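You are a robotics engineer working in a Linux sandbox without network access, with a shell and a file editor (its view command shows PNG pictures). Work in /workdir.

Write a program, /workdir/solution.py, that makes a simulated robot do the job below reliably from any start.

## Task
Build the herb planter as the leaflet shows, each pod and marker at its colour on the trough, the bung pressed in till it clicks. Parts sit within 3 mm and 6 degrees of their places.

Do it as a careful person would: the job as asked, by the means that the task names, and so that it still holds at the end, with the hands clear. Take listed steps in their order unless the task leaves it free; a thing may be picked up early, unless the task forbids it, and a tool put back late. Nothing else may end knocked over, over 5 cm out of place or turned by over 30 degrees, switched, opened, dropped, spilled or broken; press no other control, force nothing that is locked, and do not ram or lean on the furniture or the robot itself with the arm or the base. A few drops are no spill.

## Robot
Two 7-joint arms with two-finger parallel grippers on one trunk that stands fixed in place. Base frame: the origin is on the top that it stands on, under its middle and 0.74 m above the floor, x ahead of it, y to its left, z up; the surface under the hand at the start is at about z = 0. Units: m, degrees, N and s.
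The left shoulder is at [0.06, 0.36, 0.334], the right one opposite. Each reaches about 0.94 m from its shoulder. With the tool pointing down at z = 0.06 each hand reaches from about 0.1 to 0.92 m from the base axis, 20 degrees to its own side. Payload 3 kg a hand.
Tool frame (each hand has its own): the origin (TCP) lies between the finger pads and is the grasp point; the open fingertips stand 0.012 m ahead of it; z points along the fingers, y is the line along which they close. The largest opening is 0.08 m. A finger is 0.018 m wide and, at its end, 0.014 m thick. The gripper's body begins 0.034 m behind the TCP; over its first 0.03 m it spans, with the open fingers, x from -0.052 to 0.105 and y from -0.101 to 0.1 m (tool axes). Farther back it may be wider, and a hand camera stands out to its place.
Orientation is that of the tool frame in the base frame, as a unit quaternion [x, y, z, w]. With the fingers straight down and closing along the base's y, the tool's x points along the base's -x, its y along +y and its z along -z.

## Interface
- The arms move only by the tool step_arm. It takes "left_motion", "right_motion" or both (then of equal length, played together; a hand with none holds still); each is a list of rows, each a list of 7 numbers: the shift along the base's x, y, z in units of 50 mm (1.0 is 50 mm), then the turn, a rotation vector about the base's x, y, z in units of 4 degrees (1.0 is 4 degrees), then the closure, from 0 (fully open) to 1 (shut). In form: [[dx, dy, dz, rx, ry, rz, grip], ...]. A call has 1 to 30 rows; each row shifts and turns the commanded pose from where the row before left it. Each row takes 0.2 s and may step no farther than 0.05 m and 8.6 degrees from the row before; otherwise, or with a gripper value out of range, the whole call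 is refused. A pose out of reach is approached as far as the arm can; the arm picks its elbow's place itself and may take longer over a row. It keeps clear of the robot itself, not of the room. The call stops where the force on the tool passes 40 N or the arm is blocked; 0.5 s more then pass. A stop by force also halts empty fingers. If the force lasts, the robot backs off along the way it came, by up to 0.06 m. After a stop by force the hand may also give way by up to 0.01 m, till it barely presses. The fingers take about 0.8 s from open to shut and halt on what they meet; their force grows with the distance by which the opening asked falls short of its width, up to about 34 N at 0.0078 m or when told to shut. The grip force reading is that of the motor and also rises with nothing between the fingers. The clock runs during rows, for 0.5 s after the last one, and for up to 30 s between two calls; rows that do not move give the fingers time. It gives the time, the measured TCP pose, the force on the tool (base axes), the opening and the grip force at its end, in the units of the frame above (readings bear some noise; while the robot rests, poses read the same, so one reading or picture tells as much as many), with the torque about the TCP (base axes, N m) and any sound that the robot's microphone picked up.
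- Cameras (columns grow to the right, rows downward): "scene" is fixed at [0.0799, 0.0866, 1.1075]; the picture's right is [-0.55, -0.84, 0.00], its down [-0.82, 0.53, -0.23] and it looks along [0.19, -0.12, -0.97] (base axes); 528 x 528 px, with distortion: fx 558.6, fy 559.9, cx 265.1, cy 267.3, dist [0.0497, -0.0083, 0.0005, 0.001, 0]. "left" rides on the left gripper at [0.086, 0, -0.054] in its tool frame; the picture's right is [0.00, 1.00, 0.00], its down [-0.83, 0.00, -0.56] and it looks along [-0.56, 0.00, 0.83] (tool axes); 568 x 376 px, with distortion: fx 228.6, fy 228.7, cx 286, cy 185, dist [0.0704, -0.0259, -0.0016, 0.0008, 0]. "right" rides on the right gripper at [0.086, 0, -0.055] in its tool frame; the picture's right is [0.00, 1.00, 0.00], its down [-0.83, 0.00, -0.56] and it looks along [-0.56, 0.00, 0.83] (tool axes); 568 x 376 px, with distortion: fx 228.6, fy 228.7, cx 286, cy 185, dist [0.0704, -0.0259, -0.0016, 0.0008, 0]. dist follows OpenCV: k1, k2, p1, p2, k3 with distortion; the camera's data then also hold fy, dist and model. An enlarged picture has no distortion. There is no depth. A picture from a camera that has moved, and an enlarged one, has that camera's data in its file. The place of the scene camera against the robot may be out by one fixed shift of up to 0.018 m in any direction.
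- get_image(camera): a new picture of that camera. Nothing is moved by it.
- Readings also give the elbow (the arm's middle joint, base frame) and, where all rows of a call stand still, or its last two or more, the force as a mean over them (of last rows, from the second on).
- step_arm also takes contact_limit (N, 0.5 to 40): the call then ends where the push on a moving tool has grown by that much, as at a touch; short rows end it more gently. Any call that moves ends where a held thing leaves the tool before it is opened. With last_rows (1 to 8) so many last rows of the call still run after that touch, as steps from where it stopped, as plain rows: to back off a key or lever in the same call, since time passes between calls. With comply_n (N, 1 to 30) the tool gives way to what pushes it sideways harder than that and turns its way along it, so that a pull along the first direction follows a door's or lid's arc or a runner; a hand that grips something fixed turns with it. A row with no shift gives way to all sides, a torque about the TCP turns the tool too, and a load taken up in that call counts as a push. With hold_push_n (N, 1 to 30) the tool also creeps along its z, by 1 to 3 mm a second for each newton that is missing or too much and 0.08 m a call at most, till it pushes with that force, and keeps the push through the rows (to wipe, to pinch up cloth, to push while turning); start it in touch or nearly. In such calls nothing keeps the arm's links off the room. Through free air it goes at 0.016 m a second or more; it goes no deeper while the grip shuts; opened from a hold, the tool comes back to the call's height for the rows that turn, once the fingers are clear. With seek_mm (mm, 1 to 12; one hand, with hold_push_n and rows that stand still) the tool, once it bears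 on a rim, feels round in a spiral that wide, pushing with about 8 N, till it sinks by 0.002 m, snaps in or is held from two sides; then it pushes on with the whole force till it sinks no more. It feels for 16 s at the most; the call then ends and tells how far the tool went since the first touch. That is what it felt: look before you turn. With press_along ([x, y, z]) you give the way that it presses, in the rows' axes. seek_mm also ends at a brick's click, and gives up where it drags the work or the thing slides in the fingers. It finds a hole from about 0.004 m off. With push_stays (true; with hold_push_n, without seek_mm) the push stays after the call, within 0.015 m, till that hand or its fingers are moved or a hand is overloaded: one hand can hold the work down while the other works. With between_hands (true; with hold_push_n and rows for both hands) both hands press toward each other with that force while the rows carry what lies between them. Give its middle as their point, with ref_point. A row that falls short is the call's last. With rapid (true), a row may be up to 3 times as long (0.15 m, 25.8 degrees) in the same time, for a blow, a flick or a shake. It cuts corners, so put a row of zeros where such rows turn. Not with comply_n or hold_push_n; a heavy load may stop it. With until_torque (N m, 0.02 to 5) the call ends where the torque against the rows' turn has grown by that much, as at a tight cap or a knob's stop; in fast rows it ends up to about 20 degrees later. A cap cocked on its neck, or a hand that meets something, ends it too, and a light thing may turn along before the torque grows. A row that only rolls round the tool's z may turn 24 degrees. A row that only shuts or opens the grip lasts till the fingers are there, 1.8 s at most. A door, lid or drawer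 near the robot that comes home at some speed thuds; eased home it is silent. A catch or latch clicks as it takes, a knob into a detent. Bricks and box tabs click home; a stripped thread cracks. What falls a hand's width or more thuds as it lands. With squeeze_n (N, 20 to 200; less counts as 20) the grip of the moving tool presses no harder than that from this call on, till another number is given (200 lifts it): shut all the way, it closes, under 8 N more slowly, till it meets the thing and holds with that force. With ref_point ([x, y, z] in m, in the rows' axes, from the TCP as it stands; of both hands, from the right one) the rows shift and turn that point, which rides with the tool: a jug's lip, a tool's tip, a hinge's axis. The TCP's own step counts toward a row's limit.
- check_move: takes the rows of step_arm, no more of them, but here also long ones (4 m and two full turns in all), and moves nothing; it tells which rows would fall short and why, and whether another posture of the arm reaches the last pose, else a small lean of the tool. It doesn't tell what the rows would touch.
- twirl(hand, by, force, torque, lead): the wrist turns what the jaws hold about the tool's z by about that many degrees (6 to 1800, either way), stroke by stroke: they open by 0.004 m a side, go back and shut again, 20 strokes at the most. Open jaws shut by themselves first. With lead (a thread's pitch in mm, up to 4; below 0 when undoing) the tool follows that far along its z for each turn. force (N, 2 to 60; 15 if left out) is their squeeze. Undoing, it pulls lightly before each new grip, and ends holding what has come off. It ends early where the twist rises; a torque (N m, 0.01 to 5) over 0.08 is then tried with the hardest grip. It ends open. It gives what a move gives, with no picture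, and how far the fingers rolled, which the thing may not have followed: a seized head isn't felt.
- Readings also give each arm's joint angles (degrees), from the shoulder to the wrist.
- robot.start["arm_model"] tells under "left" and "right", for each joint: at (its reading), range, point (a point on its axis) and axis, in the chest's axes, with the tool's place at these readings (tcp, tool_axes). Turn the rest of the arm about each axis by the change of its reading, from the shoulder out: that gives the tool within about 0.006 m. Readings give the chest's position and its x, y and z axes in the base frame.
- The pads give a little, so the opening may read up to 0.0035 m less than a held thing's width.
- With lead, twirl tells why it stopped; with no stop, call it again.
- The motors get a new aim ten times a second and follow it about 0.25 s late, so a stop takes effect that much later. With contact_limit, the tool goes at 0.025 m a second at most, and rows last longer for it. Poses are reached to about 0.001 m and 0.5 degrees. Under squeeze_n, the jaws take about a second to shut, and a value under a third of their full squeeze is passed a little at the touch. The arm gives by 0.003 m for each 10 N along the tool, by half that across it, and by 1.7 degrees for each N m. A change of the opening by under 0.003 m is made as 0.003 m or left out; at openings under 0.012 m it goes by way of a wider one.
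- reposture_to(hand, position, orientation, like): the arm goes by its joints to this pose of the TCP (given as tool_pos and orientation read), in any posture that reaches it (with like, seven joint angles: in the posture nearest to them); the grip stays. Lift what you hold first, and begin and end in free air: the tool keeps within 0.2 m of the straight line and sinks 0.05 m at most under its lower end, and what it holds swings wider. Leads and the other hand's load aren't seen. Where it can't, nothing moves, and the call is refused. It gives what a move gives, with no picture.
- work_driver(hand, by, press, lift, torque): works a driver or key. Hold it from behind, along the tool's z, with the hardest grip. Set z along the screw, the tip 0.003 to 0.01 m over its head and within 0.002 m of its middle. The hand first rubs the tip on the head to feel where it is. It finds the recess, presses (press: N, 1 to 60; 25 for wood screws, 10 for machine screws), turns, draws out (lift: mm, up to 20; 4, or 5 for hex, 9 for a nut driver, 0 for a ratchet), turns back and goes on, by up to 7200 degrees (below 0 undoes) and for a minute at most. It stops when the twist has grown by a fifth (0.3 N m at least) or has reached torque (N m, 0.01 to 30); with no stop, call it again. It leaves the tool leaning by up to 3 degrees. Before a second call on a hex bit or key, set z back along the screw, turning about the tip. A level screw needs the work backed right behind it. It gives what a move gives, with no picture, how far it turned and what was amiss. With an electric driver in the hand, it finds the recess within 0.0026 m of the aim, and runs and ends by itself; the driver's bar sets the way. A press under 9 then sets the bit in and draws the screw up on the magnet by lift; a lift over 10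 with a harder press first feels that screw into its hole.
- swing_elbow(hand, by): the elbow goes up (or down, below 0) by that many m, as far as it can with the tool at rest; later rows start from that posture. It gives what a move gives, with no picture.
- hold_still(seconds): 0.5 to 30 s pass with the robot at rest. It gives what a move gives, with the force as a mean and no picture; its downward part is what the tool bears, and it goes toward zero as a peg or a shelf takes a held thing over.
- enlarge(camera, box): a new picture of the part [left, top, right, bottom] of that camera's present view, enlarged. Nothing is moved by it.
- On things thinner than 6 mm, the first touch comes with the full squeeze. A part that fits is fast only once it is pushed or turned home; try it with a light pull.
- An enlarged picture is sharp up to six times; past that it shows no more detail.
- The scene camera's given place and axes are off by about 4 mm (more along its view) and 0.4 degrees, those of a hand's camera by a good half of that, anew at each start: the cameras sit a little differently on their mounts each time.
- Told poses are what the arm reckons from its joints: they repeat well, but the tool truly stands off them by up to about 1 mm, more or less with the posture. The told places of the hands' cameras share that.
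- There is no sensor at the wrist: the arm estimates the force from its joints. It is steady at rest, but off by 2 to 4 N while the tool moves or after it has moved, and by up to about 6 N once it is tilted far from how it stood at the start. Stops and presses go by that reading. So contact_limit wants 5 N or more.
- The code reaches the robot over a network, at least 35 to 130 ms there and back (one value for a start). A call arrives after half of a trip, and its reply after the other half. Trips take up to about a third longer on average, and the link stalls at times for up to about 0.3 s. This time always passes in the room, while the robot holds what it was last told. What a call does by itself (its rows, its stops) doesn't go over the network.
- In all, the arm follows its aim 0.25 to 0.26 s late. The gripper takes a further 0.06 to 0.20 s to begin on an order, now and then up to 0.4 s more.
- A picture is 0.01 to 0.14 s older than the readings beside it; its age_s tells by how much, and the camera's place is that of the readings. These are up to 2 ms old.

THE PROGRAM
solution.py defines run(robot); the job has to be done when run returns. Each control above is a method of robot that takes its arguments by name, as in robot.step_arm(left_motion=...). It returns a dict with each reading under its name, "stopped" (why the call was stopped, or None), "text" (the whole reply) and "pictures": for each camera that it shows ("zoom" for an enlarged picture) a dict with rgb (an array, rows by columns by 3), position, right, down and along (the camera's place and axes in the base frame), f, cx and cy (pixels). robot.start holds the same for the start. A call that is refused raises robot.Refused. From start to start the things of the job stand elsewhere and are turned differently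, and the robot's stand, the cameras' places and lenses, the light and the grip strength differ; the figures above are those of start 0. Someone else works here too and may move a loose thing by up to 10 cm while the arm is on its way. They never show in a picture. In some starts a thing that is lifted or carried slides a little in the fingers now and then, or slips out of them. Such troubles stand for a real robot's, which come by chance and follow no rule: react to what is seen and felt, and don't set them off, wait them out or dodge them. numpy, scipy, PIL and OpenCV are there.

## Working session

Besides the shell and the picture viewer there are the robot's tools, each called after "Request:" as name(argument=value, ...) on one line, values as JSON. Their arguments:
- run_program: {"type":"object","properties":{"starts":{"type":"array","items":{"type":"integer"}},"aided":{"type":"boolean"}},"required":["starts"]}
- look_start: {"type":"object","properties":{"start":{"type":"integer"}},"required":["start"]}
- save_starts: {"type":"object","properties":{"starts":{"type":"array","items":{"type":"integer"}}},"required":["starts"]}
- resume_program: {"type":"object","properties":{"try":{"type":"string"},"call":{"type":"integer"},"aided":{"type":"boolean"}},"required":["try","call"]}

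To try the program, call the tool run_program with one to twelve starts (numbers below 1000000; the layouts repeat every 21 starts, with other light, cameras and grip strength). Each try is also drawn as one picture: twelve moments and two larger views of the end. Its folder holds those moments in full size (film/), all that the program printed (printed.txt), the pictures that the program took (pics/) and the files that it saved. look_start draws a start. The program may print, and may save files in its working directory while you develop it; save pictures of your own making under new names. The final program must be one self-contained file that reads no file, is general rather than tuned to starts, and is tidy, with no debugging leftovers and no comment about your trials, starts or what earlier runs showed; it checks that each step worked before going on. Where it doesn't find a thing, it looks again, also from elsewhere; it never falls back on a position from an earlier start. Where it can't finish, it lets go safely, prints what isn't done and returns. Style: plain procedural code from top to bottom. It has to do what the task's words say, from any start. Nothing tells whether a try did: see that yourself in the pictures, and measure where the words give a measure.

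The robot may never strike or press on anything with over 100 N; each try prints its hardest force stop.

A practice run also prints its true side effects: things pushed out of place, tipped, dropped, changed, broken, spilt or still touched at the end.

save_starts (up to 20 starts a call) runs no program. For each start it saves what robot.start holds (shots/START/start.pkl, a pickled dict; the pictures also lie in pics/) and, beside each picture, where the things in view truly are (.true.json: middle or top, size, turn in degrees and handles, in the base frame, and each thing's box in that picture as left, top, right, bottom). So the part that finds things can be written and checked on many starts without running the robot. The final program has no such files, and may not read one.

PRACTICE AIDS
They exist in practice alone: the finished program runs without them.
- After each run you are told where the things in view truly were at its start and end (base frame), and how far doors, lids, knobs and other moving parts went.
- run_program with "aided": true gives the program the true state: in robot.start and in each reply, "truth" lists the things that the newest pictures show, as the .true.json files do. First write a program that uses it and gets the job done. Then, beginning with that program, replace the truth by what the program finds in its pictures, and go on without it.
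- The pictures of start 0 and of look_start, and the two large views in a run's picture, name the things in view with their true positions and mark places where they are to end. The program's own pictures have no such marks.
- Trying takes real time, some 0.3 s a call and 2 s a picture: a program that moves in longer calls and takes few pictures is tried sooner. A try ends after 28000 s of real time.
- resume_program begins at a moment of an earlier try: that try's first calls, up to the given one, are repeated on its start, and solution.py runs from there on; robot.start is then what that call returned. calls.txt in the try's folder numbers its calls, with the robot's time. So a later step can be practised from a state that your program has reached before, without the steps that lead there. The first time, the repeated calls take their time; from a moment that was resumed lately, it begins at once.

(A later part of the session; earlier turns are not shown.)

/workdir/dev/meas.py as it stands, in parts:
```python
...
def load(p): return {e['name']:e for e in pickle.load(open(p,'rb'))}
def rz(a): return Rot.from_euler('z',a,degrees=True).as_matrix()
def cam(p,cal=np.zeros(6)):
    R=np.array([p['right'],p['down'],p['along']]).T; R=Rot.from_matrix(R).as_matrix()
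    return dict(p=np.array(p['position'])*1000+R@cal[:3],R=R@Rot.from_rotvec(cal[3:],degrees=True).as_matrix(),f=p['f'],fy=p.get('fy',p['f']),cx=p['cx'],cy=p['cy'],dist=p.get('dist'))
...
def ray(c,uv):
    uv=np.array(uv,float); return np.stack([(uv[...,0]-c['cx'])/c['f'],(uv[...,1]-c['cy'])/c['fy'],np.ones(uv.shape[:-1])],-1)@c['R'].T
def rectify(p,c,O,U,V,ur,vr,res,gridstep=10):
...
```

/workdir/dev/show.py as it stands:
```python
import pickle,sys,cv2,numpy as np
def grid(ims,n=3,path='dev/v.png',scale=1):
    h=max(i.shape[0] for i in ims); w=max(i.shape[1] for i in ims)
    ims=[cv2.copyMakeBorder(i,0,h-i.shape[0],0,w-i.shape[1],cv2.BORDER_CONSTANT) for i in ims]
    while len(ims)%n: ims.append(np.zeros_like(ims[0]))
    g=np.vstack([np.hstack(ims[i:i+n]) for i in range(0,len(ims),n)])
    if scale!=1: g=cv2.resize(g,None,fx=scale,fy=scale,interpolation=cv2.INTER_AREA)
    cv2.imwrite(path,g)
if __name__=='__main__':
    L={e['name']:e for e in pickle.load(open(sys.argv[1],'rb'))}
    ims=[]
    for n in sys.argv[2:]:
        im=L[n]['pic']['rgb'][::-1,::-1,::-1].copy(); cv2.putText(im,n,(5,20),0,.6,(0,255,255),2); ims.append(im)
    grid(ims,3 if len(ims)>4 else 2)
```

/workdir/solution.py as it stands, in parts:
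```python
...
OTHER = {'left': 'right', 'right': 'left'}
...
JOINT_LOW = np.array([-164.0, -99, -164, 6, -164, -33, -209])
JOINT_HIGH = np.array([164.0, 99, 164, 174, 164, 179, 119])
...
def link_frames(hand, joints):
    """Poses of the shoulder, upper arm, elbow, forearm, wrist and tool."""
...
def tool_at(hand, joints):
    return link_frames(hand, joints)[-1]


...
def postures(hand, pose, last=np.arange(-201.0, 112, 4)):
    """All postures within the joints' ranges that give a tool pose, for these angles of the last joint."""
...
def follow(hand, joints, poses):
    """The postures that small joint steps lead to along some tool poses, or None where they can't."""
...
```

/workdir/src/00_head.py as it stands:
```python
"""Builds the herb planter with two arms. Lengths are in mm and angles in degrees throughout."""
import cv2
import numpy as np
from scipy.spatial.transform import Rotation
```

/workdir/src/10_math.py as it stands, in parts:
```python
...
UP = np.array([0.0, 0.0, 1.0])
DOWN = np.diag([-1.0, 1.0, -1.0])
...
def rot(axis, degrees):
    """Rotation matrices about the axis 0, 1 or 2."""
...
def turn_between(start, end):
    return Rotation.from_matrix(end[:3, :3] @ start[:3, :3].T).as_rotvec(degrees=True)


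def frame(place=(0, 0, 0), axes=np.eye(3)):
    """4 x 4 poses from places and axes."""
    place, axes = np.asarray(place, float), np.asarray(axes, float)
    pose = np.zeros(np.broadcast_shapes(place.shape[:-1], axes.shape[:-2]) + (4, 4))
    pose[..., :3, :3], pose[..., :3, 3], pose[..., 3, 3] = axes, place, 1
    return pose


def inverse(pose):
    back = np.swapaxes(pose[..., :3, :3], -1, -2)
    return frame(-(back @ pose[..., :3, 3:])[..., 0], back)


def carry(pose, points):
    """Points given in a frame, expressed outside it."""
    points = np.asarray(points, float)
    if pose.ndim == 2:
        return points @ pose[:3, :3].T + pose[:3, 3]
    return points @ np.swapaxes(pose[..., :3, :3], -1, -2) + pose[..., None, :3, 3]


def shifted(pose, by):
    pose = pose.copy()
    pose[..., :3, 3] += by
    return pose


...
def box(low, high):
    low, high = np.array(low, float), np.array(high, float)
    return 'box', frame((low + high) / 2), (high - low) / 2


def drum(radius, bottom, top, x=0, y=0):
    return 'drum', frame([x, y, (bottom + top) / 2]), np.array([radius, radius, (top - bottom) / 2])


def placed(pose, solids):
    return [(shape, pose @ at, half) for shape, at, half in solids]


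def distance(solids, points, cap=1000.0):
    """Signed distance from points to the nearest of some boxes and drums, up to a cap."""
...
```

Request:
run_program(starts=[0], aided=true)

```text
start 0: the program ran to its end; ended at 53 s after 44 calls; force stops 0; side effects: none; picture: runs/008_start0/film.png
truly, at the start (base frame, m): herb planter trough middle [0.348, -0.083, 0.041], turned -87.0 degrees; pot plate middle [0.204, -0.101, 0.018], turned 79.0 degrees; pot basket middle [0.291, -0.34, 0.038], turned -77.0 degrees; seedling dome middle [0.258, -0.475, 0.037], turned 178.0 degrees; basil pod middle [0.319, 0.141, 0.042], turned -87.0 degrees; basil marker middle [0.28, 0.204, 0.034], turned -87.0 degrees; pot basket middle [0.221, -0.335, 0.038], turned 93.0 degrees; seedling dome middle [0.358, -0.452, 0.037], turned -9.0 degrees; thyme pod middle [0.46, 0.18, 0.042], turned -155.0 degrees; thyme marker middle [0.335, 0.207, 0.034], turned -87.0 degrees; pot basket middle [0.37, -0.299, 0.038], turned 141.0 degrees; seedling dome middle [0.489, -0.418, 0.037], turned -102.0 degrees; chives pod middle [0.254, 0.062, 0.042], turned -102.0 degrees; chives marker middle [0.225, 0.201, 0.034], turned -87.0 degrees; gauge tube middle [0.237, 0.267, 0.052], turned -87.0 degrees; level float middle [0.302, 0.27, 0.06], turned -87.0 degrees
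truly, at the end (base frame, m): herb planter trough middle [0.348, -0.083, 0.041], turned -87.0 degrees; pot plate middle [0.204, -0.101, 0.018], turned 79.0 degrees; pot basket middle [0.291, -0.34, 0.038], turned -77.0 degrees; seedling dome middle [0.258, -0.475, 0.037], turned 178.0 degrees; basil pod middle [0.319, 0.141, 0.042], turned -87.0 degrees; basil marker middle [0.28, 0.204, 0.034], turned -87.0 degrees; pot basket middle [0.221, -0.335, 0.038], turned 93.0 degrees; seedling dome middle [0.358, -0.452, 0.037], turned -9.0 degrees; thyme pod middle [0.46, 0.18, 0.042], turned -155.0 degrees; thyme marker middle [0.335, 0.207, 0.034], turned -87.0 degrees; pot basket middle [0.37, -0.299, 0.038], turned 141.0 degrees; seedling dome middle [0.489, -0.418, 0.037], turned -102.0 degrees; chives pod middle [0.254, 0.062, 0.042], turned -102.0 degrees; chives marker middle [0.225, 0.201, 0.034], turned -87.0 degrees; gauge tube middle [0.237, 0.267, 0.052], turned -87.0 degrees; level float middle [0.302, 0.27, 0.06], turned -87.0 degrees
e)', 'right hand would fall short': 'row 2 (row 2: joint 2, 4 at its end (1 is at the shoulder); short by 0.12 m and 0.0 degrees; no clear posture reaches the last pose from here)', 'truth': [{'name': 'herb planter trough', 'centre': [0.348, -0.083, 0.041], 'size': [0.33, 0.105, 0.062], 'yaw': -87.0, 'tilt': 0, 'foot_top_z': [0.01, 0.072]}, {'name': 'pot plate', 'centre': [0.204, -0.101, 0.018], 'size': [0.2, 0.058, 0.015], 'yaw': 79.0, 'tilt': 0, 'foot_top_z': [0.01, 0.025]}, {'name': 'pot basket', 'centre': [0.291, -0.34, 0.038], 'size': [0.052, 0.052, 0.055], 'yaw': -77.0, 'tilt': 0, 'foot_top_z': [0.01, 0.065]}, {'name': 'seedling dome', 'centre': [0.258, -0.475, 0.037], 'size': [0.059, 0.059, 0.053], 'yaw': 178.0, 'tilt':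 0, 'foot_top_z': [0.01, 0.063]}, {'name': 'basil pod', 'centre': [0.319, 0.141, 0.042], 'size': [0.035, 0.035, 0.063], 'yaw': -87.0, 'tilt': 0, 'foot_top_z': [0.01, 0.073]}, {'name': 'basil marker', 'centre': [0.28, 0.204, 0.034], 'size': [0.034, 0.004, 0.046], 'yaw': -87.0, 'tilt': 0, 'foot_top_z': [0.011, 0.057]}, {'name': 'pot basket', 'centre': [0.221, -0.335, 0.038], 'size': [0.052, 0.052, 0.055], 'yaw': 93.0, 'tilt': 0, 'foot_top_z': [0.01, 0.065]}, {'name': 'seedling dome', 'centre': [0.358, -0.452, 0.037], 'size': [0.059, 0.059, 0.053], 'yaw': -9.0, 'tilt': 0, 'foot_top_z': [0.01, 0.063]}, {'name': 'thyme pod', 'centre': [0.46, 0.18, 0.042], 'size': [0.035, 0.035, 0.063], 'yaw': -155.0, 'tilt': 0, 'foot_top_z': [0.01, 0.073]}, {'name': 'thyme marker', 'centre': [0.335, 0.207, 0.034], 'size': [0.034, 0.004, 0.046], 'yaw': -87.0, 'tilt': 0, 'foot_top_z': [0.011, 0.057]}, {'name': 'pot basket', 'centre': [0.37, -0.299, 0.038], 'size': [0.052, 0.052, 0.055], 'yaw': 141.0, 'tilt': 0, 'foot_top_z': [0.01, 0.065]}, {'name': 'seedling dome', 'centre': [0.489, -0.418, 0.037], 'size': [0.059, 0.059, 0.053], 'yaw': -102.0, 'tilt': 0, 'foot_top_z': [0.01, 0.063]}, {'name': 'chives pod', 'centre': [0.254, 0.062, 0.042], 'size': [0.035, 0.035, 0.063], 'yaw': -102.0, 'tilt': 0, 'foot_top_z': [0.01, 0.073]}, {'name': 'chives marker', 'centre': [0.225, 0.201, 0.034], 'size': [0.034, 0.004, 0.046], 'yaw': -87.0, 'tilt': 0, 'foot_top_z': [0.011, 0.057]}, {'name': 'gauge tube', 'centre': [0.237, 0.267, 0.052], 'size': [0.02, 0.02, 0.084], 'yaw': -87.0, 'tilt': 0, 'foot_top_z': [0.01, 0.094]}, {'name': 'level float', 'centre': [0.302, 0.27, 0.06], 'size': [0.013, 0.013, 0.1], 'yaw': -87.0, 'tilt': 0, 'foot_top_z': [0.01, 0.11]}], 'pictures': {}}
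```

```bash
cd /workdir; cut -c1-220 runs/008_start0/printed.txt | head -48
```

```text
left dt 2.7 wall 1.5 maxdq 71 dq [ 2.5 -0.1 -1.8  0.  -0.9  0.   0.9] err [-0.4 -0.  -0. ] [-0.    0.    0.05] None 
right dt 1.5 wall 0.8 maxdq 20 dq [ 0.7  0.1 -0.5 -0.2 -0.2  0.1  0.3] err [-0.1  0.6  0.4] [-0.06  0.12 -0.09] None 
right dt 0.8 wall 0.5 maxdq 2 dq [-0.5  0.   0.5  0.   0.1  0.1 -0.2] err [-0.4  0.2 -0.2] [-0.1   0.07  0.14] None 
[ 28.  19.  42. 110. -15.  57.  47.]
right dt 1.8 wall 1.2 maxdq 37 dq [ 1.3 -0.3 -1.5 -0.1  0.6  0.2 -0.4] err [ 0.  -0.   0.2] [-0.22 -0.06  0.02] None 
  step [0, 0, -60] (0, 0, 0) got [ -0.1  -0.1 -60.3] [ 0.19  0.17 -0.  ] dq [ 0.2 -0.1 -0.4  0.2  0.3 -0.3 -0.2]
  step [0, 0, 0] (0, 0, 0) got [0.  0.2 0.1] [ 0.03 -0.11  0.  ] dq None
  step [0.3, 0, 0] (0, 0, 0) got [0. 0. 0.] [0. 0. 0.] dq None
  step [0, -0.3, 0] (0, 0, 0) got [0. 0. 0.] [0. 0. 0.] dq None
  step [-0.5, 0.5, 0] (0, 0, 0) got [0. 0. 0.] [0. 0. 0.] dq None
  step [0, 0, 0] [0, 0, 0.2] got [0. 0. 0.] [0. 0. 0.] dq None
  step [0, 0, 0] [0.3, 0, 0] got [0. 0. 0.] [0. 0. 0.] dq None
  step [0, 0, 0] (0, 0, 0) got [0. 0. 0.] [0. 0. 0.] dq None
  step [0, 0, 60] (0, 0, 0) got [-0.2 -0.5 60.5] [0. 0. 0.] dq [ 0.2 -0.3 -0.2  0.   0.3 -0.1 -0.1]
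[ 75.  15.  -9. 110.   3.  55.  35.]
right dt 2.1 wall 1.1 maxdq 49 dq [-2.3 -0.1  2.5  0.  -1.  -0.1  0.8] err [0.  0.1 0. ] [ 0.06 -0.22 -0.09] None 
  step [0, 0, -60] (0, 0, 0) got [ -0.2  -0.7 -60.2] [0. 0. 0.] dq [-0.6 -0.   0.5  0.1 -0.3 -0.1  0.2]
  step [0, 0, 0] (0, 0, 0) got [-0.1  0.   0.3] [0. 0. 0.] dq None
  step [0.3, 0, 0] (0, 0, 0) got [0.  0.1 0. ] [0. 0. 0.] dq None
  step [0, -0.3, 0] (0, 0, 0) got [ 0.  -0.1 -0.1] [0. 0. 0.] dq None
  step [-0.5, 0.5, 0] (0, 0, 0) got [0. 0. 0.] [0. 0. 0.] dq None
  step [0, 0, 0] [0, 0, 0.2] got [0.  0.  0.1] [0. 0. 0.] dq None
  step [0, 0, 0] [0.3, 0, 0] got [ 0.3  1.  -0.3] [0.16 0.28 0.22] dq None
  step [0, 0, 0] (0, 0, 0) got [0.1 0.  0.2] [-0.03  0.11  0.14] dq None
  step [0, 0, 60] (0, 0, 0) got [-0.1 -0.5 59.9] [0. 0. 0.] dq [-0.6 -0.1  0.6  0.1 -0.2  0.   0. ]
none [250, -400, 260]
[-28. -52.  68. 147.  51.  70.  95.]
right dt 3.6 wall 2.0 maxdq 99 dq [-1.7 -3.   0.9 -0.3  2.2  2.4 -1.8] err [-0.2 -0.5 -0.7] [-0.08  0.08  0.16] None 
  step [0, 0, -60] (0, 0, 0) got [  0.1   0.6 -59.4] [0. 0. 0.] dq [-0.  -0.1 -0.  -0.1  0.   0.2  0.1]
  step [0, 0, 0] (0, 0, 0) got [-0.1  0.   0.3] [0. 0. 0.] dq None
  step [0.3, 0, 0] (0, 0, 0) got [0. 0. 0.] [0. 0. 0.] dq None
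  step [0, -0.3, 0] (0, 0, 0) got [0. 0. 0.] [0. 0. 0.] dq None
  step [-0.5, 0.5, 0] (0, 0, 0) got [0. 0. 0.] [0. 0. 0.] dq None
  step [0, 0, 0] [0, 0, 0.2] got [0. 0. 0.] [0. 0. 0.] dq None
  step [0, 0, 0] [0.3, 0, 0] got [-0.1  0.1  0.1] [ 0.41 -0.24 -0.  ] dq None
  step [0, 0, 0] (0, 0, 0) got [ 0.1 -0.2 -0.1] [0. 0. 0.] dq None
  step [0, 0, 60] (0, 0, 0) got [ 0.1 -0.2 59.7] [0. 0. 0.] dq [-0.1 -0.2  0.1  0.   0.2 -0.  -0.1]
[  10.  -23.   35.  150.   17.   50. -149.]
right dt 6.4 wall 3.2 maxdq 242 dq [ 0.6 -0.1 -0.5  0.3 -0.3 -0.4  0.4] err [-0.3 -0.3  0.1] [ 0.11 -0.34 -0.23] None 
  step [0, 0, -60] (0, 0, 0) got [  0.6   0.4 -59.9] [-0.23  0.23  0.46] dq [ 0.8  0.3 -0.8 -0.2 -0.6  0.3  0.1]
  step [0, 0, 0] (0, 0, 0) got [-0.3 -0.1 -0.4] [0.11 0.   0.  ] dq None
  step [0.3, 0, 0] (0, 0, 0) got [0.1 0.  0. ] [0. 0. 0.] dq None
  step [0, -0.3, 0] (0, 0, 0) got [0. 0. 0.] [0. 0. 0.] dq None
  step [-0.5, 0.5, 0] (0, 0, 0) got [0. 0. 0.] [0. 0. 0.] dq None
  step [0, 0, 0] [0, 0, 0.2] got [0. 0. 0.] [0. 0. 0.] dq None
  step [0, 0, 0] [0.3, 0, 0] got [0. 0. 0.] [0. 0. 0.] dq None
  step [0, 0, 0] (0, 0, 0) got [0. 0. 0.] [0. 0. 0.] dq None
  step [0, 0, 60] (0, 0, 0) got [-0.6 -0.3 60.2] [0.34 0.34 0.  ] dq [-0.8 -0.2  0.6 -0.1  0.9  0.4 -0.8]
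```

```bash
cd /workdir; cat > dev/m6.py <<'E'
from meas import *
L=load('runs/004_start0/log.pkl'); cal=np.array([1.5,-1.9,-1.2,-.19,-.14,-.04])
R=rz(-87.1); O=np.array([347.7,-81.9,0])
d=pickle.load(open('shots/0/start.pkl','rb'))['pictures']
def back(p,uv,z,cl=np.zeros(6),flip=False):
    c=cam(p,cl)
    if flip: uv=[567-uv[0],p['rgb'].shape[0]-1-uv[1]]
    r=ray(c,uv); return c['p']+r*(z-c['p'][2])/r[2]
def tri(*A_):
    A=np.zeros((3,3));B=np.zeros(3)
    for p,uv,cl,flip in A_:
        c=cam(p,cl)
        if flip: uv=[567-uv[0],p['rgb'].shape[0]-1-uv[1]]
        if c['dist'] is not None:
            K=np.array([[c['f'],0,c['cx']],[0,c['fy'],c['cy']],[0,0,1]]); n=cv2.undistortPoints(np.array([[uv]],float),K,np.array(c['dist']))[0,0]; d=c['R']@[n[0],n[1],1]
        else: d=ray(c,uv)
        d/=np.linalg.norm(d); M=np.eye(3)-np.outer(d,d); A+=M;B+=M@c['p']
    return np.linalg.solve(A,B)
import json
def tf(s):
    t=json.load(open(f'shots/{s}/pics/000_scene.true.json'))['things'][0]; return np.array(t['centre'])*[1000,1000,0],rz(t['yaw'])
def S(s): return pickle.load(open(f'shots/{s}/start.pkl','rb'))['pictures']['scene']
z6=np.zeros(6)
for nm,s,uv in [('leaf bl',0,(137,201)),('leaf bl',6,(192,141)),('leaf bl',17,(160,163)),('leaf br',17,(352,141)),('leaf br',16,(398,141)),('leaf bl',16,(223,176)),('mat fl',0,(136,415)),('mat bl',0,(52,290)),('mat fr',10,(275,480)),('mat br',10,(428,394))]:
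    o,r=tf(s); print(nm,s,((back(S(s),uv,10 if 'mat' in nm else 0)-o)@r).round())
def inT(s):
    p=dict(S(s)); o,r=tf(s)
    p['position']=(np.array(p['position'])*1000-o)@r/1000
    for k in ('right','down','along'): p[k]=np.array(p[k])@r
    return p
print('leaf tl',tri((inT(9),(365,133),z6,0),(inT(16),(197,42),z6,0),(inT(4),(111,199),z6,0)).round())
print('leaf tr',tri((inT(1),(499,163),z6,0),(inT(4),(263,105),z6,0),(inT(11),(455,176),z6,0)).round())
print('mast tip',tri((S(0),(310,370),z6,0),(S(15),(150,331),z6,0),(S(4),(326,388),z6,0),(S(6),(213,349),z6,0),(S(18-1),(231,381),z6,0)).round())
print('mast foot',tri((S(0),(353,457),z6,0),(S(15),(90,383),z6,0),(S(9),(52,246),z6,0),(S(11),(52,247),z6,0)).round())
for s,uv in [(6,(75,367)),(6,(62,440)),(0,(183,460)),(0,(200,515))]: print('base',back(S(s),uv,10).round())
ims=[rectify(L['post']['pic'],cam(L['post']['pic'],cal),O+[0,0,z],R[:,0],R[:,1],(-400,-190),(-60,150),0.4) for z in (10,30)]
ims+=[rectify(L['L']['pic'],cam(L['L']['pic'],cal),O+[0,0,z],R[:,0],R[:,1],(-400,-190),(-155,55),0.4) for z in (20,)]
grid(ims,3)
E
python3 dev/m6.py
```

```text
leaf bl 0 [-165.  221.    0.]
leaf bl 6 [-191.  240.    0.]
leaf bl 17 [-277.  181.    0.]
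leaf br 17 [149. 206.   0.]
leaf br 16 [279. 231.   0.]
leaf bl 16 [-148.  189.    0.]
mat fl 0 [-401. -141.   10.]
mat bl 0 [-405.  160.   10.]
mat fr 10 [ 386. -140.   10.]
mat br 10 [383. 156.  10.]
leaf tl [-160.  314.  295.]
leaf tr [240. 306. 300.]
mast tip [ 74.  -5. 139.]
mast foot [-85.  11. 106.]
base [ 71. 268.  10.]
base [-60. 292.  10.]
base [ 68. 278.  10.]
base [-31. 302.  10.]
```

View /workdir/dev/v.png

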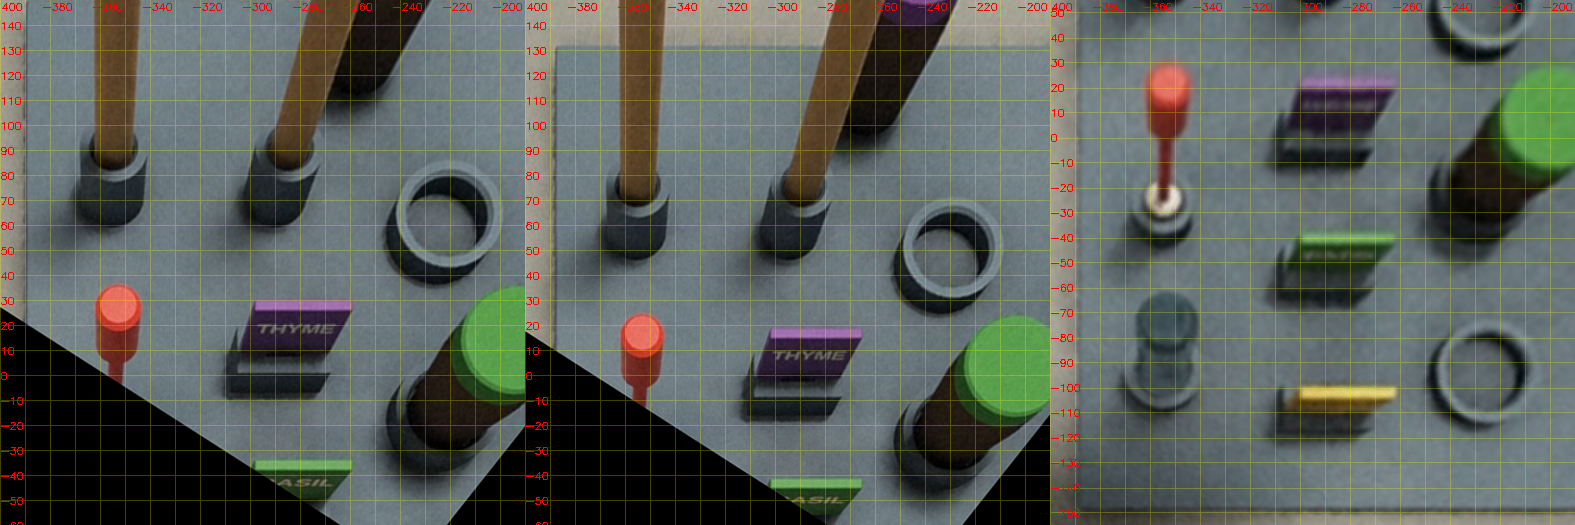

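```bash
cd /workdir; cat > src/32_clear.py <<'E'
# ---------------------------------------------------------------- keeping clear

# Balls (x, y, z, radius) that fill the links, in the frames of link_frames.
LINK_BALLS = [
    [(0, 0, -190, 62), (0, 0, -130, 62), (0, -35, -65, 62), (0, -65, 0, 64), (0, 0, 0, 64), (0, 65, 0, 64)],
    [(0, 35, 65, 62), (0, 0, 125, 62), (0, 0, 185, 62), (20, 0, 240, 62), (55, 35, 285, 58), (82, 55, 316, 60)],
    [(0, -55, 0, 60), (-40, -35, 40, 58), (-82, 0, 100, 60), (-82, 0, 160, 60)],
    [(0, 45, -180, 48), (0, 80, -130, 35), (0, 88, -80, 38), (0, 82, 0, 52), (0, 30, 0, 54)],
    [(0, 0, 0, 52), (-44, 0, 0, 48), (-88, 0, -35, 48), (-88, 0, 10, 48), (-88, 0, 55, 46)],
    [(0, 0, -135, 46), (0, -65, -125, 26), (0, 60, -112, 14), (0, 88, -105, 16)],
]
BALL_LINK = np.concatenate([[link] * len(balls) for link, balls in enumerate(LINK_BALLS)])
BALL_RADII = np.concatenate(LINK_BALLS)[:, 3]
PALM_BALLS = np.array(
    [(x, y, -42, 8) for x in (-12, 0, 12) for y in np.linspace(-92, 92, 19)]
    + [(0, y, z, 21) for z in (-60, -82) for y in np.linspace(-81, 81, 11)]
    + [(x, y, -50, 6) for x in (-47, -36) for y in (-11, 0, 11)]
    + [(-41, y, z, 14) for y in (-5, 5) for z in (-62, -76)]
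    + [(92, -8, -66, 20), (92, 8, -66, 20), (35, 0, -90, 9), (50, 0, -84, 9), (65, 0, -78, 9)], float)
FINGER_BALLS = np.array(
    [(x, y, 9, 3) for x in (-4, 0, 4) for y in (3, 7, 11.5)]
    + [(x, y, z, 3) for x in (-6.5, 0, 6.5) for y in (3, 11.5) for z in (6, 0, -5)]
    + [(x, y, z, 4) for x in (-7, 0, 7) for y, z in ((15, -12), (21, -20), (22, -28))]
    + [(x, y, z, 4) for x in (-7, 7) for y, z in ((12, -13), (17, -24))], float)
ROOM = ([box([-400, -1200, -100], [1000, 1200, 0]), box([-160, -45, 0], [80, 45, 165]),
         box([-300, -60, 0], [-50, 60, 1000])]
        + [drum(78, 0, 145, 60, y) for y in (-360, 360)]
        + [box([-100, y - 95, 0], [105, y + 95, 22]) for y in (-360, 360)]
        + [box([-100, y - 75, 0], [60, y + 75, 110]) for y in (-360, 360)])


def finger_balls(opening):
    one = FINGER_BALLS + [0, opening / 2, 0, 0]
    return np.vstack([one, one * [1, -1, 1, 1]])


def ball_gap(solids, poses, balls, cap=40):
    """For each pose, the room between the balls that ride on it and the solids."""
    gaps = distance(solids, carry(poses, balls[:, :3]), cap + balls[:, 3].max()) - balls[:, 3]
    return np.minimum(gaps.min(-1), cap)


def arm_balls(hand, joints):
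    frames = link_frames(hand, joints)
    centres = [carry(at, np.array(balls, float)[:, :3]) for at, balls in zip(frames, LINK_BALLS)]
    return np.concatenate(centres, -2), frames[-1]


def pair_gap(centres, radii, others, other_radii):
    apart = np.linalg.norm(centres[..., :, None, :] - others[..., None, :, :], axis=-1)
    return (apart - radii[:, None] - other_radii).min((-1, -2))


def arm_gap(hand, joints, solids, other_joints, load=None):
    """For each posture, the room between the arm's links and the room, the other arm and the arm itself."""
    centres, tools = arm_balls(hand, joints)
    moving = BALL_LINK > 0
    gap = (distance(solids, centres[:, moving], 110) - BALL_RADII[moving]).min(-1)
    hull = np.array([(0, y, -65, 42) for y in (-70, -25, 25, 70)] + [(92, 0, -66, 28), (-40, 0, -62, 24)]
                    + [(0, y, -10, 26) for y in (-42, 0, 42)], float)
    others, other_tool = arm_balls(OTHER[hand], other_joints)
    others = np.vstack([others, carry(other_tool, hull[:, :3])])
    other_radii = np.concatenate([BALL_RADII, hull[:, 3]])
    if load is not None:
        hull = np.vstack([hull, load[::max(1, len(load) // 24)]])
    ends = np.concatenate([centres[:, BALL_LINK > 2], carry(tools, hull[:, :3])], 1)
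    end_radii = np.concatenate([BALL_RADII[BALL_LINK > 2], hull[:, 3]])
    middle = (BALL_LINK == 1) | (BALL_LINK == 2)
    trunk = np.arange(len(BALL_LINK)) < 8
    return np.min([gap, pair_gap(ends, end_radii, others, other_radii),
                   pair_gap(centres[:, middle], BALL_RADII[middle], others, other_radii) - 15,
                   pair_gap(ends, end_radii, centres[:, trunk], BALL_RADII[trunk]) + 5], 0)


def posture_cost(hand, joints):
    """Low for a natural posture: elbow up, wrist not flipped, joints away from their ends."""
    elbow = link_frames(hand, joints)[2][..., 2, 3]
    room = np.minimum(joints - JOINT_LOW, JOINT_HIGH - joints)
    return ((np.maximum(0, 20 - room) ** 2).sum(-1) / 40 + np.maximum(0, 640 - elbow) / 30
            + np.abs(joints[..., [0, 2, 4]]).sum(-1) / 60 + np.maximum(0, 22 - joints[..., 3] + 30) / 3)


def joint_line(start, end):
    count = int(np.abs(end - start).sum() / 2.5) + 2
    return start + np.linspace(0, 1, count)[:, None] * (end - start)


def line_is_free(hand, start, end, scene, margin):
    """Whether the arm, with its hand and load, passes from one posture to another with this margin."""
    joints = joint_line(start, end)
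    tools = tool_at(hand, joints)
    if ball_gap(scene['solids'], tools, scene['balls']).min() < margin:
        return False
    return arm_gap(hand, joints[::2], scene['solids'], scene['other'], scene['load']).min() >= margin


def joint_route(hand, start, end, scene):
    """Postures to pass through from start to end, or None."""
    ends = np.array([start, end])
    room = min(ball_gap(scene['solids'], tool_at(hand, ends), scene['balls']).min(),
               arm_gap(hand, ends, scene['solids'], scene['other'], scene['load']).min())
    margin = min(14, room - 3)
    if line_is_free(hand, start, end, scene, margin):
        return [end]
    tools = tool_at(hand, ends)
    for rise in (30, 70, 120, 180):
        height = tools[:, 2, 3].max() + rise
        tracks = [follow(hand, q, [shifted(tool, UP * (height - tool[2, 3]) * k / 4) for k in range(1, 5)])
                  for q, tool in zip(ends, tools)]
        stops = [track[-1] for track in tracks if track is not None]
        for middle in [[stop] for stop in stops] + [stops]:
            route = [start] + middle + [end]
            if all(line_is_free(hand, a, b, scene, margin) for a, b in zip(route, route[1:])):
                return route[1:]
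    chance = np.random.default_rng(0)
    trees = [[[start]], [[end]]]
    for attempt in range(300):
        tree, far_tree = trees[attempt % 2], trees[1 - attempt % 2]
        aim = start + chance.random() * (end - start) + chance.normal(0, 15 + attempt / 6, 7)
        aim = np.clip(aim, JOINT_LOW + 8, JOINT_HIGH - 8)
        branch = min(tree, key=lambda path: np.abs(path[-1] - aim).sum())
        if not line_is_free(hand, branch[-1], aim, scene, margin):
            continue
        tree.append(branch + [aim])
        for path in sorted(far_tree, key=lambda path: np.abs(path[-1] - aim).sum())[:3]:
            if line_is_free(hand, aim, path[-1], scene, margin):
                route = tree[-1] + path[::-1]
                return (route if attempt % 2 == 0 else route[::-1])[1:]
    return None
E
cat > src/40_move.py <<'E'
# ---------------------------------------------------------------- moving

REST = np.array([-70.0, -30, 0, 115, 0, 95, -30])

# What is known at the moment: the robot's last readings, the hands' state and the things' poses.
now = {}


def note(reply):
    if 'left_tool_pos' in reply:
        now['readings'] = reply
        now['seen tool'] = {}
    return reply


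def reading(hand, name):
    return np.array(now['readings'][hand + '_' + name], float)


def joints_of(hand):
    return reading(hand, 'joint angles')


def opening_of(hand):
    return 1000 * float(reading(hand, 'opening'))


def tool_of(hand):
    """The tool's pose; a picture taken since the last move tells it more finely than the readings."""
    if hand in now['seen tool']:
        return now['seen tool'][hand]
    return frame(1000 * reading(hand, 'tool_pos'), Rotation.from_quat(reading(hand, 'orientation')).as_matrix())


def play(hand, rows, **options):
    """Runs rows of shifts (mm) and turns (degrees); gives the reason if they were stopped."""
    rows = [[float(v) for v in np.concatenate([row[:3] / 50, row[3:] / 4, [now['closure'][hand]]])] for row in rows]
    for first in range(0, len(rows), 30):
        reply = note(now['robot'].step_arm(**{hand + '_motion': rows[first:first + 30]}, **options))
        if reply['stopped']:
            return reply['stopped']
    return None


def rows_to(start, end, stride):
    step = np.concatenate([end[:3, 3] - start[:3, 3], turn_between(start, end)])
    count = int(np.ceil(max(1, np.linalg.norm(step[:3]) / stride, np.linalg.norm(step[3:]) / 5)))
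    return [step / count] * count


def glide(hand, pose, stride=20, rest=1, **options):
    """Takes the tool straight to a pose."""
    return play(hand, rows_to(tool_of(hand), pose, stride) + [np.zeros(6)] * rest, **options)


def set_jaws(hand, opening, **options):
    now['closure'][hand] = float(np.clip(1 - opening / 80, 0, 1))
    return play(hand, [np.zeros(6)] * (5 if opening else 7), **options)


def scene_for(hand, opening=None, other=None):
    """What a moving arm has to reckon with."""
    part = now['held'][hand]
    load = None if part is None else load_balls(part['kind'], part['in hand'])
    balls = [PALM_BALLS, finger_balls(opening_of(hand) if opening is None else opening)]
    return {'solids': solids_around(part), 'load': load, 'other': joints_of(OTHER[hand]) if other is None else other,
            'balls': np.vstack(balls + ([] if load is None else [load]))}


def swing(hand, joints):
    """Goes to a posture by the joints, in legs short enough for the tool to stay near a straight line."""
    start = joints_of(hand)
    places = tool_at(hand, joint_line(start, joints))[:, :3, 3]
    chord = places[0] + np.linspace(0, 1, len(places))[:, None] * (places[-1] - places[0])
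    if np.linalg.norm(places - chord, axis=1).max() > 150 or places[:, 2].min() < places[[0, -1], 2].min() - 30:
        return swing(hand, (start + joints) / 2) and swing(hand, joints)
    pose = tool_at(hand, joints)
    try:
        reply = note(now['robot'].reposture_to(hand=hand, position=(pose[:3, 3] / 1000).tolist(), like=joints.tolist(),
                                               orientation=Rotation.from_matrix(pose[:3, :3]).as_quat().tolist()))
    except now['robot'].Refused as refusal:
        print('The %s arm would not go there: %s' % (hand, refusal))
        return False
    return not reply['stopped']


def travel(hand, joints):
    """Goes to a posture through free air; the other arm makes way where it has to."""
    if np.abs(joints - joints_of(hand)).max() < 1:
        return True
    scene = scene_for(hand)
    in_the_way = arm_gap(hand, joint_line(joints_of(hand), joints)[::2], [], scene['other'], scene['load']).min() < 25
    if in_the_way and joints is not REST and np.abs(scene['other'] - REST).max() > 10:
        travel(OTHER[hand], REST)
        scene = scene_for(hand)
    route = joint_route(hand, joints_of(hand), joints, scene)
    return route is not None and all(swing(hand, stop) for stop in route)
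E
cat > dev/e5.py <<'E'
import pickle
TR=frame([347.7,-82.2,0],rot(2,-87.1))
SOL=placed(TR,[box([-400,-141,0],[385,158,10]),box([-165,-53,0],[165,53,72]),box([-165,100,0],[165,134,62]),('box',frame([0,290,130],rot(0,-20)),np.array([300,40,200.]))])
TH={'post':drum(7,0,180,-355,72),'post2':drum(7,0,180,-290,72),'float':drum(7,0,110,-355,-28),'tube':drum(10,0,94,-355,-93)}
TH={k:placed(TR,[v])[0] for k,v in TH.items()}
TH.update(b1=drum(26,0,65,291,-340),b2=drum(26,0,65,221,-335),b3=drum(26,0,65,370,-299),d1=drum(30,0,63,258,-475),dome=drum(30,0,63,358,-452),d3=drum(30,0,63,489,-418),p1=drum(18,0,73,319,141),p2=drum(18,0,73,460,180),p3=drum(18,0,73,254,62))
def solids_around(p): return ROOM+SOL+[v for k,v in TH.items() if k!=now.get('skip')]
LOG=[]
CAM=frame([86,0,-54.5],np.array([[0,1,0],[-.8282,0,-.5605],[-.5605,0,.8282]]).T)
def zoom_at(h,name,X,size):
    v=carry(inverse(tool_of(h)@CAM),X); x,y=v[:2]/v[2]; r2=x*x+y*y; k=1+0.0704*r2-0.0259*r2*r2
    u,w=286+228.6*x*k,185+228.6*y*k; hw=min(283,max(47,228.6*size/v[2]/2)); hh=hw*376/568
    u=np.clip(u,hw,568-hw); w=np.clip(w,hh,376-hh)
    r=now['robot'].enlarge(camera=h,box=[float(b) for b in [u-hw,w-hh,u+hw,w+hh]])
    LOG.append(dict(name=name,hand=h,pic=r['pictures']['zoom'],read={k:v for k,v in now['readings'].items() if k!='pictures'}))
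def best(h,poses,op=40,down=0):
    c=[]
    for T in poses:
        if ball_gap(solids_around(None),shifted(T,[0,0,-down]),PALM_BALLS)<3: continue
        P=postures(h,T)
        if not len(P): continue
        P=P[arm_gap(h,P,solids_around(None),REST)>15]
        c+=[(k,q) for k,q in zip(posture_cost(h,P),P)]
    for k,q in sorted(c,key=lambda a:a[0]):
        T=tool_at(h,q); tr=follow(h,q,[shifted(T,[0,0,-down*k/4]) for k in range(1,5)])
        if tr is not None and arm_gap(h,tr,solids_around(None),REST).min()>10: return q
def look_from(h,X,dist,yaw,pitch):
    R=rot(2,yaw)@rot(1,-pitch)@DOWN; C=frame(axes=R)@CAM
    T=frame(np.array(X)-dist*C[:3,2]-C[:3,3],R); q=best(h,[T]); print('view',q, travel(h,q))
def run(robot):
    now.update(robot=robot,closure={'left':0,'right':0},held={'left':None,'right':None}); note(robot.start)
    def one(name,h,P,yaws,w,size,drop,shows):
        o=OTHER[h]; now['skip']=name
        q=best(h,[frame(np.array(P)+[0,0,110],rot(2,y)@DOWN) for y in yaws],down=110); print(name,q)
        if q is None: return
        print(travel(h,q)); set_jaws(h,min(80,w+16)); T=frame(P,tool_at(h,q)[:3,:3]); glide(h,T)
        set_jaws(h,0,squeeze_n=20 if name!='bar' else 200); print(name,opening_of(h),reading(h,'contact_force'))
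        glide(h,shifted(T,[0,0,110])); print(reading(h,'contact_force'),reading(h,'moment')); zoom_at(h,name+'_own',tool_of(h)[:3,3]-[0,0,drop],size*1.2)
        H=np.array([400,-40,380.])
        for i,(yaws,dz) in enumerate(shows):
            qq=best(h,[frame(H+[0,0,dz],rot(2,y)@DOWN) for y in yaws]); print(travel(h,qq))
            if i==0: look_from(o,H-[0,0,drop],330,90 if o=='right' else -90,56)
            zoom_at(o,name+'_side%d'%i,H+[0,0,dz-drop],size)
        travel(o,REST)
        travel(h,q); glide(h,shifted(T,[0,0,30])); print(glide(h,T,stride=5,contact_limit=8))
        set_jaws(h,min(80,w+16)); glide(h,shifted(T,[0,0,110])); now['skip']=None
    travel('right',REST)
    look_from('left',[20,0,100],380,-120,20); zoom_at('left','mast',[20,0,100],700)
    travel('left',REST)
    W=lambda *a: carry(TR,a)
    A=range(0,360,15)
    one('float','right',W(-355,-28,106),A,11,190,45,[([90,-90],0)])
    one('tube','right',W(-355,-93,88),A,20,160,35,[([90,-90],0)])
    one('bung','left',[228,-249,29],A,30,70,8,[([90,-90],0),([90,-90],70)])
    one('dome','right',[358,-452,64],A,16,130,25,[([90,-90],0),([90,-90],90)])
    one('plate','right',[204,-101,26],[-11,169],58,260,8,[([90],0),([90],70)])
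    one('bar','right',W(118,117.3,62),[3,183],32,420,8,[([90,-90],0),([90,-90],70)])
    pickle.dump(LOG,open('log.pkl','wb'))
E
cat src/00_head.py src/10_math.py src/3[02]*.py src/40_move.py dev/e5.py > solution.py
```

```text
(no output)
```

Request:
run_program(starts=[0], aided=true)

```text
start 0: the program crashed; ended at 5 s after 2 calls; force stops 0; side effects: none; picture: runs/009_start0/film.png
truly, at the start (base frame, m): herb planter trough middle [0.348, -0.083, 0.041], turned -87.0 degrees; pot plate middle [0.204, -0.101, 0.018], turned 79.0 degrees; pot basket middle [0.291, -0.34, 0.038], turned -77.0 degrees; seedling dome middle [0.258, -0.475, 0.037], turned 178.0 degrees; basil pod middle [0.319, 0.141, 0.042], turned -87.0 degrees; basil marker middle [0.28, 0.204, 0.034], turned -87.0 degrees; pot basket middle [0.221, -0.335, 0.038], turned 93.0 degrees; seedling dome middle [0.358, -0.452, 0.037], turned -9.0 degrees; thyme pod middle [0.46, 0.18, 0.042], turned -155.0 degrees; thyme marker middle [0.335, 0.207, 0.034], turned -87.0 degrees; pot basket middle [0.37, -0.299, 0.038], turned 141.0 degrees; seedling dome middle [0.489, -0.418, 0.037], turned -102.0 degrees; chives pod middle [0.254, 0.062, 0.042], turned -102.0 degrees; chives marker middle [0.225, 0.201, 0.034], turned -87.0 degrees; gauge tube middle [0.237, 0.267, 0.052], turned -87.0 degrees; level float middle [0.302, 0.27, 0.06], turned -87.0 degrees
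truly, at the end (base frame, m): herb planter trough middle [0.348, -0.083, 0.041], turned -87.0 degrees; pot plate middle [0.204, -0.101, 0.018], turned 79.0 degrees; pot basket middle [0.291, -0.34, 0.038], turned -77.0 degrees; seedling dome middle [0.258, -0.475, 0.037], turned 178.0 degrees; basil pod middle [0.319, 0.141, 0.042], turned -87.0 degrees; basil marker middle [0.28, 0.204, 0.034], turned -87.0 degrees; pot basket middle [0.221, -0.335, 0.038], turned 93.0 degrees; seedling dome middle [0.358, -0.452, 0.037], turned -9.0 degrees; thyme pod middle [0.46, 0.18, 0.042], turned -155.0 degrees; thyme marker middle [0.335, 0.207, 0.034], turned -87.0 degrees; pot basket middle [0.37, -0.299, 0.038], turned 141.0 degrees; seedling dome middle [0.489, -0.418, 0.037], turned -102.0 degrees; chives pod middle [0.254, 0.062, 0.042], turned -102.0 degrees; chives marker middle [0.225, 0.201, 0.034], turned -87.0 degrees; gauge tube middle [0.237, 0.267, 0.052], turned -87.0 degrees; level float middle [0.302, 0.27, 0.06], turned -87.0 degrees
Traceback (most recent call last):
  File "solution.py", line 470, in run
    look_from('left',[20,0,100],380,-120,20); zoom_at('left','mast',[20,0,100],700)
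    ~~~~~~~~~^^^^^^^^^^^^^^^^^^^^^^^^^^^^^^^
  File "solution.py", line 451, in look_from
    T=frame(np.array(X)-dist*C[:3,2]-C[:3,3],R); q=best(h,[T]); print('view',q, travel(h,q))
                                                                                ~~~~~~^^^^^
  File "solution.py", line 414, in travel
    if np.abs(joints - joints_of(hand)).max() < 1:
              ~~~~~~~^~~~~~~~~~~~~~~~~
TypeError: unsupported operand type(s) for -: 'NoneType' and 'float'
```

```bash
cd /workdir; python3 - <<'E'
s=open('dev/e5.py').read()
s=s.replace("""    R=rot(2,yaw)@rot(1,-pitch)@DOWN; C=frame(axes=R)@CAM
    T=frame(np.array(X)-dist*C[:3,2]-C[:3,3],R); q=best(h,[T]); print('view',q, travel(h,q))""","""    Ts=[]
    for dy in (0,-15,15,-30,30):
        R=rot(2,yaw+dy)@rot(1,-pitch)@DOWN; C=frame(axes=R)@CAM
        q=best(h,[frame(np.array(X)-dist*C[:3,2]-C[:3,3],R)])
        if q is not None: print('view',dy,q.round(), travel(h,q)); return
    print('no view')""").replace("look_from('left',[20,0,100],380,-120,20)","look_from('left',[20,0,100],400,-150,20)")
open('dev/e5.py','w').write(s)
E
cat src/00_head.py src/10_math.py src/3[02]*.py src/40_move.py dev/e5.py > solution.py
```

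```text
(no output)
```

Request:
run_program(starts=[0], aided=true)

```text
start 0: the program ran to its end; ended at 254 s after 116 calls; force stops 2, the hardest at 95 N; side effects: hp plate is still touched; picture: runs/010_start0/film.png
truly, at the start (base frame, m): herb planter trough middle [0.348, -0.083, 0.041], turned -87.0 degrees; pot plate middle [0.204, -0.101, 0.018], turned 79.0 degrees; pot basket middle [0.291, -0.34, 0.038], turned -77.0 degrees; seedling dome middle [0.258, -0.475, 0.037], turned 178.0 degrees; basil pod middle [0.319, 0.141, 0.042], turned -87.0 degrees; basil marker middle [0.28, 0.204, 0.034], turned -87.0 degrees; pot basket middle [0.221, -0.335, 0.038], turned 93.0 degrees; seedling dome middle [0.358, -0.452, 0.037], turned -9.0 degrees; thyme pod middle [0.46, 0.18, 0.042], turned -155.0 degrees; thyme marker middle [0.335, 0.207, 0.034], turned -87.0 degrees; pot basket middle [0.37, -0.299, 0.038], turned 141.0 degrees; seedling dome middle [0.489, -0.418, 0.037], turned -102.0 degrees; chives pod middle [0.254, 0.062, 0.042], turned -102.0 degrees; chives marker middle [0.225, 0.201, 0.034], turned -87.0 degrees; gauge tube middle [0.237, 0.267, 0.052], turned -87.0 degrees; level float middle [0.302, 0.27, 0.06], turned -87.0 degrees
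truly, at the end (base frame, m): herb planter trough middle [0.348, -0.083, 0.041], turned -87.0 degrees; pot plate middle [0.47, -0.194, 0.167], turned -87.0 degrees; pot basket middle [0.291, -0.34, 0.038], turned -77.0 degrees; seedling dome middle [0.259, -0.475, 0.037], turned 178.0 degrees; basil pod middle [0.319, 0.141, 0.042], turned -87.0 degrees; basil marker middle [0.28, 0.204, 0.034], turned -87.0 degrees; pot basket middle [0.221, -0.335, 0.038], turned 93.0 degrees; seedling dome middle [0.347, -0.458, 0.037], turned -9.0 degrees; thyme pod middle [0.46, 0.18, 0.042], turned -155.0 degrees; thyme marker middle [0.335, 0.207, 0.034], turned -87.0 degrees; pot basket middle [0.37, -0.299, 0.038], turned 141.0 degrees; seedling dome middle [0.489, -0.418, 0.037], turned -102.0 degrees; chives pod middle [0.254, 0.062, 0.042], turned -102.0 degrees; chives marker middle [0.225, 0.201, 0.034], turned -87.0 degrees; gauge tube middle [0.237, 0.267, 0.052], turned -87.0 degrees; level float middle [0.302, 0.27, 0.06], turned -88.0 degrees
view 0 [  37.  -45.    8.  161.   26.   72. -117.] True
float [ 6.91137369e+01  2.86876459e+01 -9.43698887e-02  9.56544969e+01
  5.48645414e-02  5.56579022e+01 -1.41000000e+02]
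True
float 12.200000000000001 [-0.2  0.2  0.6]
[0.1 0.5 0. ] [-0.06  0.01 -0.22]
True
view 0 [   8.  -35.   -4.  155.   59.   70. -113.] True
None
tube [ 72.39524833  26.12253904   2.08066012 102.69629452  -1.17527469
  51.20198822 -45.        ]
True
tube 19.2 [-0.3  0.7  0.6]
[-0.6  0.5  0. ] [-0.22 -0.07 -0.16]
True
view 0 [   2.  -36.    0.  154.   60.   73. -113.] True
None
bung [ 73.70124451  28.41759391   0.93019289 108.94169743  -0.65341356
  42.64572574 -45.        ]
True
bung 27.0 [0.2 1.8 0.9]
[-0.2  0.8 -1.6] [-0.01 -0.07 -0.1 ]
True
view 0 [ -13.  -35.   -1.  149.   53.   87. -117.] True
True
None
dome [  14.62764167  -29.57917668  -39.65767064  169.75656686  -30.79258669
   37.97940575 -101.        ]
The right arm would not go there: it found no way there; nothing moved
False
dome 0.4 [0.9 0.3 0.9]
[-1.   1.  -0.8] [ 0.02 -0.03 -0.07]
True
view 0 [  -4.  -37.    5.  153.   62.   77. -113.] True
True
stopped in row 6 (right hand): the force on the tool changed by as much as was asked; the commanded pose now lies on the row's line, as far along as the tool got
plate [  9.98655235 -34.05445862  66.89808346 170.53906532  55.58210354
  38.63675962  35.        ]
True
plate 0.0 [0.2 1.1 0. ]
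[ 0.1 -0.9 -0.6] [ 0.33  0.12 -0.29]
True
view 0 [   4.  -38.   -2.  152.   58.   74. -109.] True
True
None
bar [ 2.22807316e+01 -1.73109846e+00 -2.94143620e-01  1.47940077e+02
 -1.59766927e-02  3.37909996e+01 -1.61000000e+02]
True
bar 0.0 [-0.8  0.1 -0.4]
[-0.7  1.2 -0.1] [-0.16 -0.22 -0.24]
True
view 0 [   4.  -38.   -2.  152.   58.   74. -109.] True
True
stopped in row 6 (right hand): the force on the tool changed by as much as was asked; the commanded pose now lies on the row's line, as far along as the tool got
```

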